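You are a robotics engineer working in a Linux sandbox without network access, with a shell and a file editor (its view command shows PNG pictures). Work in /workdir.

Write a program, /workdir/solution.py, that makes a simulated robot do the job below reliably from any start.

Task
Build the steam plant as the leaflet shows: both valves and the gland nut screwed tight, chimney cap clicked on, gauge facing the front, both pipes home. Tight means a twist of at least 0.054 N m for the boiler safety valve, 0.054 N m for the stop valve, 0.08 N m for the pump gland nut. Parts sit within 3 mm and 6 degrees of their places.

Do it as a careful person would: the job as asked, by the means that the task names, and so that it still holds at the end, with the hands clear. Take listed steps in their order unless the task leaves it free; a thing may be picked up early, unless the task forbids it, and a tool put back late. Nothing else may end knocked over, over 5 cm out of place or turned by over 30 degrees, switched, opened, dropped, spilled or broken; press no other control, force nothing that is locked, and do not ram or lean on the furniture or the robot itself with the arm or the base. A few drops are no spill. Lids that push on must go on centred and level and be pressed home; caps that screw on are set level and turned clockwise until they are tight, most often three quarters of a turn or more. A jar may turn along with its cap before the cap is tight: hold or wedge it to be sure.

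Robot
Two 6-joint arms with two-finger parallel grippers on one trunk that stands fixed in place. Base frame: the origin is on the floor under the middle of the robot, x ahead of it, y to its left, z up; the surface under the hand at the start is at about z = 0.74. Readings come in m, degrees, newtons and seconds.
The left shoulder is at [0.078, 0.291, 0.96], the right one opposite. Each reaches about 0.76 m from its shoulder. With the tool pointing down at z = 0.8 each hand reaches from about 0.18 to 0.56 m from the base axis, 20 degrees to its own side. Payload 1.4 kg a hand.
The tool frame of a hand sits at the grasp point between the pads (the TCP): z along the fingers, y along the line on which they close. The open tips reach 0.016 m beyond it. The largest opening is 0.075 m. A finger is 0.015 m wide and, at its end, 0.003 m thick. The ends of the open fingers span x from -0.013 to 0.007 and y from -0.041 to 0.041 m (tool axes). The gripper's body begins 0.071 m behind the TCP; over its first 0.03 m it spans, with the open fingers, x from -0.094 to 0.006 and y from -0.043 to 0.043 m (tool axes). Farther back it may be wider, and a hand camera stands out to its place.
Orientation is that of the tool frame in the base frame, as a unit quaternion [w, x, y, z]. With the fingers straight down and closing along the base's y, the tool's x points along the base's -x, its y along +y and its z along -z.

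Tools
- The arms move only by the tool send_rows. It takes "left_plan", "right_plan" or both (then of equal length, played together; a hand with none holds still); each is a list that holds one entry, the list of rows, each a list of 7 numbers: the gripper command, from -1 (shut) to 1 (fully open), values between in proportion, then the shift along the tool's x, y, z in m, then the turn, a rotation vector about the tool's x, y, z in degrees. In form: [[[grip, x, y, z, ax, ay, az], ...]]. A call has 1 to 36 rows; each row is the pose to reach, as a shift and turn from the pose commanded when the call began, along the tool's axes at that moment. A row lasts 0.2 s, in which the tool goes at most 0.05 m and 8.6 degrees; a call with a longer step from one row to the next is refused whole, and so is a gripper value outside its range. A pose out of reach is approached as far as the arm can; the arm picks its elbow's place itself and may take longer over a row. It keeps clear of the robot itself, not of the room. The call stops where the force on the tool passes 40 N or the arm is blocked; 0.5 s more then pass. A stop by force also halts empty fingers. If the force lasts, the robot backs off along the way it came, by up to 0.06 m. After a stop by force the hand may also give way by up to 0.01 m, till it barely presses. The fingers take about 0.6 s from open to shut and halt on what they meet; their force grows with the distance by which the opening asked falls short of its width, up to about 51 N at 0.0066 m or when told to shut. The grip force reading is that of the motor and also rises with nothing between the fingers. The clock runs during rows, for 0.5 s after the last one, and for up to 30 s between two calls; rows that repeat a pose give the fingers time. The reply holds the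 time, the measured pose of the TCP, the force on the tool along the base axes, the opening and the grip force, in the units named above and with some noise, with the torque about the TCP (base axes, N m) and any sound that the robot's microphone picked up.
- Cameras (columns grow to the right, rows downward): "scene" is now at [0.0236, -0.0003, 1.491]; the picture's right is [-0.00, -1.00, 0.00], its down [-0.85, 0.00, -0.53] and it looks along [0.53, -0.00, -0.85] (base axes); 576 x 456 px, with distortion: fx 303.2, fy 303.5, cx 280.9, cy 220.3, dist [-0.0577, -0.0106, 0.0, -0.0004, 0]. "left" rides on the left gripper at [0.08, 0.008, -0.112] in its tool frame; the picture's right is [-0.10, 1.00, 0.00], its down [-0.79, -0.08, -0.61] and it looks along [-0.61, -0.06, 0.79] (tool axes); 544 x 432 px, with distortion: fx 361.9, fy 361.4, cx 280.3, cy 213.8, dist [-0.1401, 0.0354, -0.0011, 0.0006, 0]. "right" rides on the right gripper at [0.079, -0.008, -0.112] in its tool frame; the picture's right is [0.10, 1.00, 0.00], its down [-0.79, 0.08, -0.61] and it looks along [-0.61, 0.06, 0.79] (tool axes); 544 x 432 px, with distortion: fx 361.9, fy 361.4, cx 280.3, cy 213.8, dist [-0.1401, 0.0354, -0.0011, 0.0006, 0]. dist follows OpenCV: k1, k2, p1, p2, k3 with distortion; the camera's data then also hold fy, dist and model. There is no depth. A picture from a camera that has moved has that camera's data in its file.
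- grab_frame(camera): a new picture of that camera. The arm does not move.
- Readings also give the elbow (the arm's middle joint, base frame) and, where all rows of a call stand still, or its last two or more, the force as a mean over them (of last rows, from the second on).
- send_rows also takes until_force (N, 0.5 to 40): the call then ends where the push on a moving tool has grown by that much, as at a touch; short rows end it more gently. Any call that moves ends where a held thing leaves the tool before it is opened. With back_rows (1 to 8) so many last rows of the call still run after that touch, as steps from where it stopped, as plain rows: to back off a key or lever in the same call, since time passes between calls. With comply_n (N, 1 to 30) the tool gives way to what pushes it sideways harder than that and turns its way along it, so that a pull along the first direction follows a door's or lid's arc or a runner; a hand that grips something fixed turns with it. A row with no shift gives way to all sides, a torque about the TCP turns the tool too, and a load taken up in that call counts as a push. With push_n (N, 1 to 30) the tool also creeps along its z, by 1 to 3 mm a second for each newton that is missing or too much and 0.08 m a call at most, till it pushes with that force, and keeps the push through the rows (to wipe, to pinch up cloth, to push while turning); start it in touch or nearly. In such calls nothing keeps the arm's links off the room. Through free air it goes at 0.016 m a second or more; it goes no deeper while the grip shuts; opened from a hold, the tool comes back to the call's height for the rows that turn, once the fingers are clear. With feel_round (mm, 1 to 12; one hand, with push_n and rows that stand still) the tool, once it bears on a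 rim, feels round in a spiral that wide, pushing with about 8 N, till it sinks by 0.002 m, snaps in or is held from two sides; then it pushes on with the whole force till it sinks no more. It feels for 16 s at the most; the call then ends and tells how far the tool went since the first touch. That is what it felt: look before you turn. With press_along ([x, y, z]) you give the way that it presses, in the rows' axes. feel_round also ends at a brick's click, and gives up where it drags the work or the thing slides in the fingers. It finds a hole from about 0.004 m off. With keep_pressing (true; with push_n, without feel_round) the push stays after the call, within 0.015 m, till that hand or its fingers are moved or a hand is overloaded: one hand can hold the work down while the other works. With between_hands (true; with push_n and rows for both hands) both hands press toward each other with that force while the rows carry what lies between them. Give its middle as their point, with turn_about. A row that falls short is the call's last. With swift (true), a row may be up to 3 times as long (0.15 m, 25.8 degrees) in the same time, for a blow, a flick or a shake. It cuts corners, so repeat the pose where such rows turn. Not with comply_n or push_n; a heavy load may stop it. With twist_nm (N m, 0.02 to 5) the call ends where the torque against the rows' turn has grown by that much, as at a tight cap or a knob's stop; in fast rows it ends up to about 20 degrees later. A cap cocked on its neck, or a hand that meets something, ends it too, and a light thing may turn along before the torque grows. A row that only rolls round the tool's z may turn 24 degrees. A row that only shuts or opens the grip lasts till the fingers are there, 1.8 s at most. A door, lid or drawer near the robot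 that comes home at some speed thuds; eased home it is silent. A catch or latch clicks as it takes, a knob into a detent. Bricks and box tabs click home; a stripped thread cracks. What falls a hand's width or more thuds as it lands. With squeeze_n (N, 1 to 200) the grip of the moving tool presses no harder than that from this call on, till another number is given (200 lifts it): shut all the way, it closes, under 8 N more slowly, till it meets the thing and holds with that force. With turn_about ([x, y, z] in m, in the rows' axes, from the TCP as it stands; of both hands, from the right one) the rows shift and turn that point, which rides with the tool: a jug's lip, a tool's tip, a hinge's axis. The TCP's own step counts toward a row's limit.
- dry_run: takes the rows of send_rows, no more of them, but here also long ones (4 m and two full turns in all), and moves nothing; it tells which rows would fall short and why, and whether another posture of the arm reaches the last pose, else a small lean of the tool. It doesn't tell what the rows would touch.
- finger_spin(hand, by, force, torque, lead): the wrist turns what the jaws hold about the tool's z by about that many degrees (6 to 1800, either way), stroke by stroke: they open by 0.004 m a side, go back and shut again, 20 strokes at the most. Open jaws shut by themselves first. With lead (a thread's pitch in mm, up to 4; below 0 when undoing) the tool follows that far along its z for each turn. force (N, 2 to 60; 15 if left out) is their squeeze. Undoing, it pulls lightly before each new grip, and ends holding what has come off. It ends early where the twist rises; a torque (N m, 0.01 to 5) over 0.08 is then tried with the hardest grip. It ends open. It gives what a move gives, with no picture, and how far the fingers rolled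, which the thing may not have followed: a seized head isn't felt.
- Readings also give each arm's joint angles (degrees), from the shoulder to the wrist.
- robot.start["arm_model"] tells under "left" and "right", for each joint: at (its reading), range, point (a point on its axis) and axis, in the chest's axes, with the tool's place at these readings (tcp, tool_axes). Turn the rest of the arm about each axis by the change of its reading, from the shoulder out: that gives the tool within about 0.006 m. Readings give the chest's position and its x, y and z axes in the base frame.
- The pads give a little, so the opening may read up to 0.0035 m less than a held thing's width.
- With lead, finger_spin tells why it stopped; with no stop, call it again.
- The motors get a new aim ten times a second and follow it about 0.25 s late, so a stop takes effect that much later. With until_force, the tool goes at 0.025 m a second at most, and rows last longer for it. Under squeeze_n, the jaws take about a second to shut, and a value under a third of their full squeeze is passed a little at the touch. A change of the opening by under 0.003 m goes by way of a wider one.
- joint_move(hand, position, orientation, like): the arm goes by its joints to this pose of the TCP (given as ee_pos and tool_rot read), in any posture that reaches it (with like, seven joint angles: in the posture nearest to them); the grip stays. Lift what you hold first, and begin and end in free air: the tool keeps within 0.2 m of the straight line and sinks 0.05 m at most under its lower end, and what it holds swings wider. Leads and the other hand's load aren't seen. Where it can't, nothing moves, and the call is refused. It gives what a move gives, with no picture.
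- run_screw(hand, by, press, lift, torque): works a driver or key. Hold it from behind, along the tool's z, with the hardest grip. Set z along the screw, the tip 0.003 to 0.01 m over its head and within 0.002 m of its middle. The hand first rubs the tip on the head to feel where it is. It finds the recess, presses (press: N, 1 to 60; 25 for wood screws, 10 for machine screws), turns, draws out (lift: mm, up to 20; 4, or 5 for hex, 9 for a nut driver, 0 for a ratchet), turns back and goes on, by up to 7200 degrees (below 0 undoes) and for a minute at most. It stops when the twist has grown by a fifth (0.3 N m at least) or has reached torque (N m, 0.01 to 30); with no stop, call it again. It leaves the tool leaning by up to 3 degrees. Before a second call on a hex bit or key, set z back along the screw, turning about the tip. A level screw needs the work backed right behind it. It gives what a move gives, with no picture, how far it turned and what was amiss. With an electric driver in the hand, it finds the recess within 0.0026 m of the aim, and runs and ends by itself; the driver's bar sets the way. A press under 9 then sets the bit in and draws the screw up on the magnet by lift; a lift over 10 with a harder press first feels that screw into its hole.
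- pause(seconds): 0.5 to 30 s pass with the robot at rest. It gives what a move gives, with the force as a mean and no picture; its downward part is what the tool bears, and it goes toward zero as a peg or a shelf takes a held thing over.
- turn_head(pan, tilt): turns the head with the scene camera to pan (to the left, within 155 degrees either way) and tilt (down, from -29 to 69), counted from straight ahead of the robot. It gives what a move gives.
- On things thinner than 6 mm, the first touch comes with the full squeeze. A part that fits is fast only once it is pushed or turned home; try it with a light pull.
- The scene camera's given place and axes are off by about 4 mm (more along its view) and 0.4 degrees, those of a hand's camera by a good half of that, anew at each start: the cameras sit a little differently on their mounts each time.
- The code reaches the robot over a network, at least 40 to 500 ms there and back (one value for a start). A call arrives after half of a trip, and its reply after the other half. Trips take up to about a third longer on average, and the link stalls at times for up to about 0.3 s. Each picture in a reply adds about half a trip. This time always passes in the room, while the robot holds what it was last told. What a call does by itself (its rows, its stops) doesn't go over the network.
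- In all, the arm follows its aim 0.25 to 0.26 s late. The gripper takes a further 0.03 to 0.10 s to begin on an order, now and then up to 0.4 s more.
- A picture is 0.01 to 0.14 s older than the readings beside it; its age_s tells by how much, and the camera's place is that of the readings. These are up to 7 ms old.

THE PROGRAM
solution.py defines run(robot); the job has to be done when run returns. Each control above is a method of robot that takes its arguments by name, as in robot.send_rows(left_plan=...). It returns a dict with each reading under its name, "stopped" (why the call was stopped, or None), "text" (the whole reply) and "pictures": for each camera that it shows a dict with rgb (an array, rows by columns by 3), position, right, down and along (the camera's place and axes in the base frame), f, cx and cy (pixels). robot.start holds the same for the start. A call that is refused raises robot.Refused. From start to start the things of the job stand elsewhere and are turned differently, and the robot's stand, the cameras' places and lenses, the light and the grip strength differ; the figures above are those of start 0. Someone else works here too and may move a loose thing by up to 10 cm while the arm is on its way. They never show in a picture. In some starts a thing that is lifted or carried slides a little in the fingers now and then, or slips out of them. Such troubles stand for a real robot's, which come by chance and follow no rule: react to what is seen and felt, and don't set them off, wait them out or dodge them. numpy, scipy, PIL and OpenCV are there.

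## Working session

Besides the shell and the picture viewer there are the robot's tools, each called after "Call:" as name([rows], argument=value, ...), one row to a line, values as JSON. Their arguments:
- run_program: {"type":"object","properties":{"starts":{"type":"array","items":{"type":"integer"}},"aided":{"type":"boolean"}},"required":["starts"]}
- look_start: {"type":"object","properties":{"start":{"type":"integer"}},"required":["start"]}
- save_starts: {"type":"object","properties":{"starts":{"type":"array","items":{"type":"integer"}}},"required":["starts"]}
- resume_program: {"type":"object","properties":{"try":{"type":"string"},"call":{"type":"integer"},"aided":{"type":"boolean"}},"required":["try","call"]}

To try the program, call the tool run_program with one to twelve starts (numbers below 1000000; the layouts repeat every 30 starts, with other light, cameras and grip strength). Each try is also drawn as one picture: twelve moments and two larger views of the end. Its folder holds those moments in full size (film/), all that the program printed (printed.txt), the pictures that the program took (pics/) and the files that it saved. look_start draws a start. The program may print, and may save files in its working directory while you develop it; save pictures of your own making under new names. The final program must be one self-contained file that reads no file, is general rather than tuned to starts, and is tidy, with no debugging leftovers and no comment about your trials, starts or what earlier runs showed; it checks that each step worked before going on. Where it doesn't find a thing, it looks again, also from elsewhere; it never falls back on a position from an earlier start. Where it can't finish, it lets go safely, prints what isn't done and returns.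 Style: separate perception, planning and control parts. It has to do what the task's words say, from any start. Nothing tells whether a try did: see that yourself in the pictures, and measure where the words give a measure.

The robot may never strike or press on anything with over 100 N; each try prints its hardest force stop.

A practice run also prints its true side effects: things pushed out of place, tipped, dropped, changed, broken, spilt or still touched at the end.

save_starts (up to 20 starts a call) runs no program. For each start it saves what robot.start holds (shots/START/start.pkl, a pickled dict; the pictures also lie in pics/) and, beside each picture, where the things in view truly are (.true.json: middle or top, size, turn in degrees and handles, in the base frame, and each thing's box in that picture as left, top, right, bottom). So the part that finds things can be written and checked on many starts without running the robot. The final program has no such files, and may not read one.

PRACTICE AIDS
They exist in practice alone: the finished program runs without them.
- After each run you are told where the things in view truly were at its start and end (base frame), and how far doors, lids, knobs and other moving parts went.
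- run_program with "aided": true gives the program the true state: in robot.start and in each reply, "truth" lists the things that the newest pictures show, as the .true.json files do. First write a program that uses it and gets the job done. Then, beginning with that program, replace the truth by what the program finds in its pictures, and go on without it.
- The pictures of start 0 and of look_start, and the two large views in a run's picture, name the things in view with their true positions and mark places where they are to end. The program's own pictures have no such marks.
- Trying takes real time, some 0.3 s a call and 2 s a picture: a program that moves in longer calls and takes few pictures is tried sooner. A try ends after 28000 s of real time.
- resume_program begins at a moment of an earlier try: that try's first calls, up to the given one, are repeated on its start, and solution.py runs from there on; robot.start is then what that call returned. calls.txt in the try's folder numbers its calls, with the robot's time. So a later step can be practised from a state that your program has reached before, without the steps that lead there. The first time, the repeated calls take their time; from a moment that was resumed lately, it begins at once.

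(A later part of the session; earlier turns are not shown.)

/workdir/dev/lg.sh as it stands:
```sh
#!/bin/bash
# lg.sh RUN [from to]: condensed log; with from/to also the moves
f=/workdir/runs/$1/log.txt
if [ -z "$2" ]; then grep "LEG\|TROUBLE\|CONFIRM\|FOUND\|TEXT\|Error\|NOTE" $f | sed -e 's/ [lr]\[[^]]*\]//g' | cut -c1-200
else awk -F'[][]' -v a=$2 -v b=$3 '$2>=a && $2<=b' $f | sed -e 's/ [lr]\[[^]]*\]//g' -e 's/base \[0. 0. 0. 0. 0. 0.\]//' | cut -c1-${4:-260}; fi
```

```bash
cd /workdir; for a in "0 283 286" "0 474 478" "7 385 392" "13 436 440" "9 615 619" "7 683 686" "7 908 911"; do set -- $a; echo "-- $a"; dev/lg.sh 023_start$1 $2 $3 150 | grep -v "END\|NOTE"; done
```

```text
-- 0 283 286
[283] 1 l gap 28.1 F[3. -1. 1.] tcp-part[-0.2 -3.5 -1.2] 
[283] TROUBLE the left arm does not reach TRUE [0.519, 0.096, 0.908] yaw 113.0 tilt 0 z [0.893, 0.922] 
[284] 2 l gap 28.1 F[-3. -0. -1.] tcp-part[0.4 -3.9 1.] 
[285] 1 l gap 28.1 F[-2. 1. -1.] tcp-part[0.4 -3.9 1.1] 
[285] === LEG stop valve left final pick 20@-31 put 20@-31 width 16 
[286] 19 r gap 74.4 F[2. -2. 1.] 
-- 0 474 478
[474] 2 r gap 49.5 F[-5. -1. -2.] off[-0.7 -0.5 0.2] rot[-0.4 0.6 -0.2] 
[475] 1 r gap 61.5 F[-3. -2. -0.] tcp-part[1.6 1.6 1.2] 
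[475] TROUBLE the right arm does not reach TRUE [0.519, -0.07, 0.788] yaw -90.0 tilt 0 z [0.757, 0.819] 
[476] 2 r gap 61.5 F[-3. -1. 0.] tcp-part[1.9 1.8 2.1] 
[477] 1 r gap 61.5 F[-2. -1. 0.] tcp-part[2.1 1.9 2.3] 
[477] === LEG tank right final pick 29@45 put 30@45 width 50 
[478] 17 r gap 61.5 F[-2. -1. 0.] tcp-part[-30.8 -31.3 76.8] 
-- 7 385 392
[385] 1 l gap 53.3 F[0. -0. 1.] tcp-part[0.5 0.1 -0.4] 
[386] 3 l gap 53.3 F[-1. 1. -2.] off[120.5 -218.9 0.6] rot[4.7 16.5 24.1] 
[387] 2 r gap 61.1 F[1. -1. 1.] 
[388] 2 r gap 61.1 F[-1. 2. -1.] 
[388] TROUBLE no clear path for the left arm TRUE [0.597, 0.061, 0.784] yaw 114.0 tilt 17 z [0.739, 0.829] 
[388] === LEG pump left [0.54 0.27 0.75] pick 45@31 put 60@0 width 53 
[389] 22 r gap 75.1 F[-1. -1. 1.] 
[390] 22 r gap 75.1 F[-0. 1. -1.] 
[390] TROUBLE no clear path for the left arm TRUE [0.597, 0.061, 0.784] yaw 114.0 tilt 17 z [0.739, 0.83] 
[390] === LEG pump left [0.5 0.35 0.75] pick 45@31 put 60@0 width 53 
[391] 2 r gap 75.1 F[1. 0. -0.] 
[392] 2 r gap 75.1 F[-0. -0. -0.] 
[392] TROUBLE no clear path for the left arm TRUE [0.597, 0.061, 0.784] yaw 114.0 tilt 17 z [0.739, 0.83] 
[392] === LEG pump left [0.34 -0.28 0.75] pick 45@31 put 60@-60 width 53 
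-- 13 436 440
[436] 3 l gap 53.0 F[2. 0. -3.] off[-4.2 260.7 -1.8] rot[0.6 0.9 60.1] 
[437] 17 r gap 75.0 F[-2. -1. 1.] 
[438] 17 r gap 75.0 F[1. -1. 1.] 
[438] TROUBLE no clear path for the left arm TRUE [0.517, 0.32, 0.791] yaw -30.0 tilt 1 z [0.753, 0.828] 
[438] === LEG pump left [0.37 0.31 0.75] pick 10@66 put 10@-0 width 53 
[439] 22 r gap 75.0 F[-0. -2. 1.] 
[440] 16 l gap 53.0 F[1. 1. -3.] off[0.4 1.4 16.5] rot[0. -0.1 0.] 
-- 9 615 619
[615] 3 l gap 4.6 F[-0. 0. -1.] off[-134.3 -46. -31.9] rot[0.4 -0.2 -0.6] 
[616] 13 r gap 75.0 F[-4. -0. -1.] 
[617] 13 r gap 75.0 F[2. -2. 2.] 
[617] TROUBLE no clear path for the left arm TRUE [0.335, 0.054, 0.809] yaw -91.0 tilt 1 z [0.779, 0.84] 
[617] === LEG wide pipe left final pick 9@-89 put 10@-90 width 6 
[618] 13 r gap 75.0 F[-4. -1. -2.] 
[619] 13 r gap 75.0 F[1. -2. 2.] 
[619] TROUBLE no clear path for the left arm TRUE [0.336, 0.054, 0.809] yaw -91.0 tilt 1 z [0.779, 0.84] 
[619] === LEG wide pipe left [0.33 0.06 0.75] pick 10@-89 put 10@-90 width 6 
-- 7 683 686
[683] 19 r gap 74.4 F[-1. -1. 0.] 
[684] 19 r gap 74.4 F[0. -1. 1.] 
[684] TROUBLE no clear path for the left arm TRUE [0.335, 0.005, 0.808] yaw -91.0 tilt 1 z [0.777, 0.838] 
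[684] === LEG wide pipe left final pick 9@-89 put 10@-90 width 6 
[685] 19 r gap 74.4 F[-3. -0. -1.] 
[686] 19 r gap 74.4 F[2. -0. 2.] 
[686] TROUBLE no clear path for the left arm TRUE [0.335, 0.005, 0.808] yaw -91.0 tilt 1 z [0.777, 0.839] 
[686] === LEG wide pipe left [0.33 0.01 0.75] pick 9@-89 put 10@-90 width 6 
-- 7 908 911
[908] 20 r gap 4.8 F[-0. -1. 5.] off[2.5 1.8 18.2] rot[1.4 -1.3 0.4] 
[909] measure narrow pipe q 0.67 in hand [2.3 0. 0.3] [-0.1 -10.8 0.8]  [0.72] r gap 4.8 F[-0. -1. 5.] off[2.4 9.5 19.] rot[12.3 -1.3 -0.1] TRUE [0.47
[909] TROUBLE the right arm does not reach TRUE [0.472, -0.023, 0.855] yaw -91.0 tilt 2 z [0.83, 0.879] 
[910] 3 r gap 4.8 F[4. 4. -0.] off[3.8 9.1 21.1] rot[12.4 -1.2 -0.5] 
[910] === LEG narrow pipe right [0.33 -0.08 0.75] pick 10@70 put 4@-60 width 6 
[911] 2 l gap 17.8 F[1. 1. 0.] 
```

```bash
cd /workdir; dev/lg.sh 023_start12 548 581 230 | grep -v "END\|NOTE" | sed -e 's/base \[[^]]*\] \[[^]]*\]//' -e 's/ rot\[[^]]*\]//'; ls runs/023_start12/m | grep "lid\|ram"
```

```text
[548] 2 r gap 12.6 F[-0. -1. -1.] off[0.8 0.9 13.6] 
[549] 2 r gap 12.6 F[-1. -1. -1.] off[-1.3 -0.4 8.9] 
[550] 3 r gap 12.6 F[-1. -0. 0.] off[-0.8 -0.6 7.2] 
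[551] 20 r gap 12.6 F[1. 1. 0.] off[-1.2 -0.5 1.6] 
[552] 10 r gap 12.6 F[-2. -1. 4.] off[-1.1 -0. 0.4] 
[554] measure lid q 0.74 in hand [-0.6 -0.2 0.3] [-0.4 0.8 0.2]  r gap 12.6 F[-2. -1. 4.] off[-0.2 0.1 1.4] TRUE [0.469, -0.028, 0.822] yaw -30.0 tilt 1 z [0.808, 0.83
[555] 10 r gap 12.6 F[-0. -1. 5.] off[-0.4 0.4 1.7] 
[557] measure lid q 0.74 in hand [-0.1 -0.1 0.] [-0.2 0.2 0.1]  r gap 12.6 F[-0. -1. 5.] off[-0.3 0.1 1.4] TRUE [0.469, -0.028, 0.822] yaw -30.0 tilt 1 z [0.808, 0.836]
[558] 10 r gap 12.6 F[0. 0. 4.] off[-0.3 0.2 1.5] 
[560] measure lid q 0.76 in hand [0. 0. -0.1] [-0. 0.1 0.]  r gap 12.6 F[0. 0. 4.] off[-0.3 0.2 1.6] TRUE [0.469, -0.028, 0.822] yaw -30.0 tilt 1 z [0.808, 0.836]
[561] 10 r gap 12.6 F[-1. -1. 4.] off[-0.5 0.2 1.5] 
[563] measure lid q 0.75 in hand [-0. 0. 0.] [-0. 0.1 0.]  r gap 12.6 F[-1. -1. 4.] off[-0.4 0.1 1.6] TRUE [0.469, -0.028, 0.822] yaw -30.0 tilt 2 z [0.808, 0.836]
[564] 10 r gap 12.6 F[0. -1. 4.] off[-0.4 0.1 1.6] 
[566] measure lid q 0.76 in hand [0. -0. -0.] [-0.1 0. 0.]  r gap 12.6 F[0. -1. 4.] off[-0.4 0.1 1.7] TRUE [0.469, -0.028, 0.822] yaw -30.0 tilt 2 z [0.808, 0.836]
[567] 10 r gap 12.6 F[1. 1. 5.] off[-0.4 0.2 1.8] 
[569] measure lid q 0.76 in hand [-0. 0. 0.] [0. 0.1 -0.]  r gap 12.6 F[1. 1. 5.] off[-0.4 0.1 1.7] TRUE [0.469, -0.028, 0.822] yaw -30.0 tilt 2 z [0.808, 0.836]
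[570] 10 r gap 12.6 F[-1. -1. 4.] off[-0.5 0.1 1.8] 
[572] measure lid q 0.76 in hand [0. -0. -0.] [-0.1 0.1 0.]  r gap 12.6 F[-1. -1. 4.] off[-0.5 0.1 1.7] TRUE [0.469, -0.028, 0.822] yaw -30.0 tilt 2 z [0.808, 0.836]
[573] 10 r gap 12.6 F[-1. -1. 4.] off[-0.5 -0.1 1.6] 
[575] measure lid q 0.76 in hand [-0. 0. 0.] [-0. 0.1 -0.]  r gap 12.6 F[-1. -1. 4.] off[-0.5 0.1 1.7] TRUE [0.469, -0.028, 0.822] yaw -30.0 tilt 2 z [0.808, 0.836]
[576] 10 r gap 12.6 F[-0. 0. 5.] off[-0.4 0.2 1.7] 
[578] measure lid q 0.77 in hand [-0.1 0. -0.] [0.1 0.1 -0.]  r gap 12.6 F[-0. 0. 5.] off[-0.4 0.1 1.7] TRUE [0.469, -0.028, 0.822] yaw -30.0 tilt 2 z [0.808, 0.836
[578] TROUBLE the lid does not go in TRUE [0.469, -0.028, 0.822] yaw -30.0 tilt 2 z [0.808, 0.836] 
[579] 4 r gap 12.6 F[-4. -4. -2.] off[-0.7 0.1 21.3] 
[579] === LEG lid right final pick 12@23 put 12@54 width 14 
[580] 4 l gap 75.0 F[0. -1. 0.] 
[581] 9 r gap 12.6 F[-4. -3. -1.] off[0.3 -0.2 21.7] 
578_lid.jpg
614_lid.jpg
632_lid.jpg
667_ram.jpg
686_ram.jpg
```

```bash
cd /workdir; wc -l src/*.py dev/*.py; ls runs | tail -20
```

```text
   129 src/00_geometry.py
   184 src/10_shape.py
   194 src/12_parts.py
    33 src/14_hand_shape.py
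   134 src/16_kinds.py
   291 src/20_fit.py
    73 src/24_colour.py
   212 src/26_scene.py
   217 src/28_search.py
   153 src/30_arm.py
   152 src/32_space.py
   262 src/34_route.py
    60 src/36_sight.py
   212 src/40_hand.py
   213 src/42_pilot.py
   276 src/44_skills.py
   120 src/50_job.py
  2928 dev/S.py
     6 dev/build.py
    34 dev/calib.py
    22 dev/calib2.py
    20 dev/calib3.py
    19 dev/calib4.py
    13 dev/cover.py
    19 dev/crops.py
    20 dev/det.py
    73 dev/dl.py
    13 dev/ed.py
     9 dev/fing.py
     6 dev/fing2.py
    21 dev/fing3.py
   122 dev/harness.py
    35 dev/kin.py
    26 dev/label.py
    17 dev/lying.py
     5 dev/mkscenes.py
     7 dev/plot.py
    14 dev/rec.py
    48 dev/reg.py
    26 dev/replay.py
    30 dev/routes.py
    14 dev/show.py
    12 dev/tab.py
    16 dev/top.py
    10 dev/tq.py
    71 dev/tune.py
    25 dev/viz.py
    25 dev/why.py
  6621 total
014_start9
015_start9
016_start9
017_start9
018_start9
019_start39
019_start9
020_start39
020_start69
021_start9
022_start39
022_start69
023_start0
023_start12
023_start13
023_start15
023_start3
023_start6
023_start7
023_start9
```

```bash
cd /workdir; cat src/44_skills.py
```

```text
# =============================================================================
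# Control: picking, placing and fastening
# =============================================================================

STIR_ROWS, STIR_RADIUS, STIR_SWING, STIR_FORCE = 20, 1.5 * MM, 3.5 * DEG, 2.5
SLIDE_FORCE = 1.2
STROKE_TURNS = np.arange(96, -97, -8) * DEG
SCREW_GAP = 0.8 * MM
SCREW_SQUEEZE, THREAD_PITCH, OVERTURN = 14, 1 * MM, 400 * DEG


def stand_off(space, hand, grasp, cloud):
    """The pose from which a grasp is best approached, and to which the hand draws back."""
    near = grasp @ shift(z=-BACK_OFF)
    options = [shift(z=up) @ grasp @ shift(z=-back)
               for up, back in ((0, 0.09), (0.03, 0.06), (0.06, BACK_OFF), (0, 0.06), (0, 0.04))]
    return max(options, key=lambda option: min(space.room(straight(near, option), cloud).min(), 0.01)
               - (hand.model.leeway(hand.model.solve(option)) < DEG))


def stirred(poses, point, radius, swing):
    """The poses with a circling and a swinging about the upright through a point laid over them."""
    rows = np.arange(len(poses))
    fade = np.minimum(rows[::-1] / 3, 1)
    circle = radius * fade * np.exp(2j * np.pi * rows / 9)
    yaws = swing * fade * np.sin(np.pi * rows / 2)
    return np.array([shift(step.real, step.imag) @ turn(UP, yaw, carry(tool, point)) @ tool
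                     for step, yaw, tool in zip(circle, yaws, poses)])


class Transfer:
    """Carries out one leg of a part's route."""

    def __init__(self, watcher, kind, leg):
        self.watcher, self.pilot, self.scene = watcher, watcher.pilot, watcher.scene
        self.kind, self.leg, self.hand, self.station = kind, leg, leg.hand, leg.station
        self.body = self.scene.parts[kind.name]
        self.entry = self.station.entry
        self.rim = kind.rim if self.station.final else self.entry
        self.thread = kind.thread * MM * self.station.final
        self.observer, self.is_in = None, False
        self.attempted = self.body.world @ leg.pick

    def run(self):
        if self.thread and not self.hand.load and self.is_sunk():
            self.take_hold(self.leg.put, self.target)
        else:
            if not self.hand.load:
                self.pick()
            self.attempted = self.station.place @ self.leg.put
            self.bring()
            self.insert() if self.entry else self.press(1.0)
        self.is_in = True
        if self.thread:
            self.screw()
        self.release()
        if self.station.final:
            self.confirm()

    def abandon(self, lost):
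        """Takes the hand out after a mishap: up with its load, or else open and back."""
        hand = self.hand
        if hand.load and not lost and not self.is_in:
            rise = self.rim + HOVER - self.offset[2]
            if rise > 3 * MM and np.hypot(*self.offset[:2]) < 30 * MM:
                hand.move(shift(z=rise) @ hand.pose)
        elif hand.load or np.linalg.norm(hand.pose[:3, 3] - self.body.middle) < self.kind.shape.radius + 0.02:
            self.release()

    # Where things are

    def respin(self, place, like):
        return spun_like(place, like) if self.kind.symmetry == ROUND else place

    @property
    def target(self):
        place = self.station.place
        return self.scene.seat_like(self.kind, place) if self.station.final else place

    def goal(self, height=0.0):
        """The tool's pose that holds the part at a height over its station."""
        return shift(z=height) @ self.target @ inverse(self.body.local)

    def swung(self, angle, height):
        """The tool's pose in the planned grasp, swung about the part's axis."""
        return shift(z=height) @ self.target @ turn(UP, angle) @ self.leg.put

    @property
    def foot(self):
        return self.body.local[:3, 3]

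    @property
    def offset(self):
        """Where the part's foot is, counted from its station."""
        return (self.body.world - self.target)[:3, 3]

    def is_sunk(self):
        return -3 * MM < self.offset[2] < self.entry - 2.2 * MM and np.hypot(*self.offset[:2]) < 4.5 * MM

    def check_hold(self):
        if self.hand.is_empty:
            raise Lost(f"the {self.body.name} has left the jaws")

    def measure(self, slack=1.0):
        self.check_hold()
        if self.station.final and self.offset[2] < self.kind.well * MM / 2 and self.kind.well:
            self.watcher.look(self.hand)
            return
        base = self.scene.base_of(self.kind) if self.station.final else None
        self.watcher.measure(self.hand, self.observer, base, slack if self.observer else slack / 2)
        self.body.local = self.respin(self.body.local, inverse(self.leg.put))
        if self.body.quality < 0.35:
            raise Unseen(f"the {self.body.name} is not seen in the hand")

    # The steps

    def take_hold(self, grip, planned):
        """Closes the jaws on the part, which was planned to be at a pose, looking at it on the way."""
        hand, body = self.hand, self.body
        opening = open_for(self.leg.width, self.leg.origin.play)

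        def grasp(back=0.0):
            return self.respin(body.local, planned) @ grip @ shift(z=-back)

        start = stand_off(self.pilot.space(), hand, grasp(), hand.cloud(opening))
        self.pilot.make_room(hand, np.array([start, grasp(), shift(z=self.leg.origin.lift) @ grasp()]))
        self.pilot.go(hand, hand.model.solve(start), opening)
        first = self.watcher.sight(hand, body)
        hand.move(grasp(BACK_OFF), 0.7)
        self.watcher.sight(hand, body, [first])
        hand.move(grasp(BACK_OFF - 10 * MM))
        hand.settle(grasp(BACK_OFF - 10 * MM), 2.5 * MM)
        hand.move(grasp(7 * MM))
        hand.move(grasp())
        hand.settle(grasp(), 1.2 * MM)
        held = inverse(hand.pose) @ body.local
        hand.grip(0)
        if not hand.holds(self.leg.width):
            raise Lost(f"the jaws missed the {body.name}")
        body.local, body.parent = self.respin(held, inverse(self.leg.put)), hand.frame
        hand.load, hand.load_width, hand.lead_samples = body, self.leg.width, 0

    def pick(self):
        self.take_hold(self.leg.pick, self.body.local)
        self.hand.move(shift(z=self.leg.origin.lift) @ self.hand.pose)
        self.check_hold()

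    def bring(self):
        """Carries the part to above its station, with the other hand watching."""
        hand, observer = self.hand, self.pilot.rig.other(self.hand)
        self.body.local = self.respin(self.body.local, inverse(self.leg.put))
        hover = self.goal(self.rim + HOVER)
        tools = [hover, self.goal(), self.goal() @ shift(z=-0.09), self.goal(0.06) @ shift(z=-BACK_OFF)]
        if self.thread:
            tools += [self.swung(angle, 0) for angle in self.stroke_range()[::3]]
        path = hand.model.solve(np.array(tools))
        skin = thinned(self.kind.shape.skin, 8 * MM)
        marks = carry(shift(z=self.rim + 3 * MM) @ self.target, skin)
        hiding = self.scene.bodies([self.body]) + arm_bodies(hand.model, path[0], hand.opening)
        if self.pilot.post(observer, marks, hiding, path, [carry(hover, hand.model.mount[:3, 3])]):
            self.observer = observer
        else:
            self.pilot.park(observer)
        self.check_hold()
        self.pilot.go(hand, path[0])
        self.check_hold()
        self.measure(slack=2)
        slid = twist_between(self.leg.put, inverse(self.body.local))
        if np.linalg.norm(slid[:3]) > 6 * MM or np.linalg.norm(slid[3:]) > 10 * DEG:
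            self.attempted = None
            raise Trouble(f"the {self.body.name} has shifted in the jaws")

    def touch_down(self):
        hand, entry = self.hand, self.entry
        if self.offset[2] > self.rim + 9 * MM > entry + 9 * MM:
            hand.move(self.goal(self.rim + 3 * MM))
        hand.move(self.goal(entry + 7 * MM))
        hand.move(self.goal(entry + 3 * MM))
        hand.settle(self.goal(entry + 2.5 * MM), 1.5 * MM, self.foot, tries=2)
        hand.bear(np.array([self.goal(entry - 1.5 * MM)] * 3), np.ones(3), self.foot)

    def stir(self, centre):
        """Rubs the part about on the rim of its station, so that it may find its way in."""
        poses = [shift(*centre) @ self.goal(min(self.offset[2], self.entry))] * STIR_ROWS
        self.hand.bear(stirred(poses, self.foot, STIR_RADIUS, STIR_SWING),
                       np.minimum(np.arange(STIR_ROWS) / 8, 1) * STIR_FORCE, self.foot)

    def press(self, force):
        """Slides the part down and presses it onto its station."""
        end, gentle = self.station.shy, min(force, SLIDE_FORCE)
        heights = np.linspace(self.offset[2], end, int(abs(self.offset[2] - end) / (3 * MM)) + 3)
        poses = np.array([self.goal(height) for height in np.r_[heights, np.full(7, end)]])
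        forces = np.r_[np.full(len(heights), gentle), np.linspace(gentle, force, 5), force, force]
        self.hand.bear(stirred(poses, self.foot, MM, 1.5 * DEG) if self.entry else poses, forces, self.foot)

    def insert(self):
        """Works the part down into its station, or as far as its thread."""
        seating, clicks = self.station.final and not self.station.shy, self.pilot.rig.clicks
        force, centre = self.kind.press if seating else STIR_FORCE, np.zeros(3)
        for attempt in range(9):
            if not self.is_sunk():
                if attempt % 3 == 0 or np.hypot(*self.offset[:2]) > 4.5 * MM:
                    self.touch_down()
                    centre = np.zeros(3)
                self.stir(centre)
            if self.is_sunk() and not self.thread:
                self.press(force)
                if seating and self.kind.clicks and self.pilot.rig.clicks == clicks:
                    self.press(2 * force)
            self.measure()
            if (self.offset[2] < self.thread + self.station.shy + 1.3 * MM
                    and np.hypot(*self.offset[:2]) < 2.5 * MM):
                return
            centre = np.clip(centre - 0.7 * self.offset * [1, 1, 0], -4 * MM, 4 * MM)
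        raise Trouble(f"the {self.body.name} does not go in")

    def stroke_range(self):
        """The turns about the part's axis, highest first, through which the hand can swing freely."""
        model, middle = self.hand.model, len(STROKE_TURNS) // 2
        tools = np.array([self.swung(angle, 0) for angle in STROKE_TURNS])
        room = self.pilot.space().room(tools, gripper_cloud(model, open_for(self.leg.width)))
        free = (model.leeway(model.solve(tools)) > 4 * DEG) & (room > 2 * MM)
        free |= (STROKE_TURNS <= 0) & (STROKE_TURNS > -self.station.stroke)
        runs = np.cumsum(~free)
        return STROKE_TURNS[free & (runs == runs[middle])]

    def regrip(self, turns, height):
        """Opens the jaws, swings them back through turns and shuts them on the part again."""
        hand = self.hand
        hand.relax()
        hand.grip(open_for(self.leg.width))
        tools = np.array([self.swung(angle, height) for angle in turns])
        hand.follow(hand.solve(tools), 1.0)
        self.body.local = inverse(self.leg.put)
        hand.settle(tools[-1], 2 * MM, self.foot)
        hand.grip(0, SCREW_SQUEEZE)
        self.check_hold()

    def screw(self):
        """Turns the part down stroke by stroke and on, so that the jaws slip on it at a set torque."""
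        hand, turns = self.hand, self.stroke_range()
        angle, left = 0.0, 2 * np.pi * self.thread / THREAD_PITCH
        force = 1.5
        hand.grip(0, SCREW_SQUEEZE)
        for _ in range(3):
            while left > -OVERTURN:
                if not force:
                    self.regrip(turns[turns >= angle][::-1], max(left, 0) * THREAD_PITCH / (2 * np.pi))
                    angle = turns[0]
                way = turns[(turns <= angle) & (turns > angle - left - OVERTURN - 30 * DEG)]
                heights = (left + way - angle).clip(0) * THREAD_PITCH / (2 * np.pi)
                hand.bear(np.array(list(map(self.swung, way, heights))), np.full(len(way), force), self.foot)
                left, angle, force = left + way[-1] - angle, way[-1], 0.0
            self.measure(slack=2)
            if self.offset[2] < SCREW_GAP:
                return
            left = 2 * np.pi * min(self.offset[2], self.thread) / THREAD_PITCH
        raise Trouble(f"the {self.body.name} does not screw down")

    def release(self):
        hand, body = self.hand, self.body
        hand.relax()
        self.scene.detach(body)
        hand.load = None
        hand.grip(open_for(self.leg.width, self.station.play))
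        grasp = hand.pose
        hand.move(grasp @ shift(z=-BACK_OFF))
        hand.move(stand_off(Space(self.scene, [body]), hand, grasp, hand.cloud()), 0.7)

    def confirm(self):
        watcher, kind = self.watcher, self.kind
        views = [watcher.look(eye) for eye in (self.hand, self.observer) if eye]
        if not (watcher.shows_seated(kind, views) or watcher.shows_seated(kind, views + watcher.close_ups(kind))):
            raise (Trouble if self.body.quality > LEAST_SIGHT else Lost)(f"the {kind.name} is not on its seat")
        self.scene.attach(kind)
```

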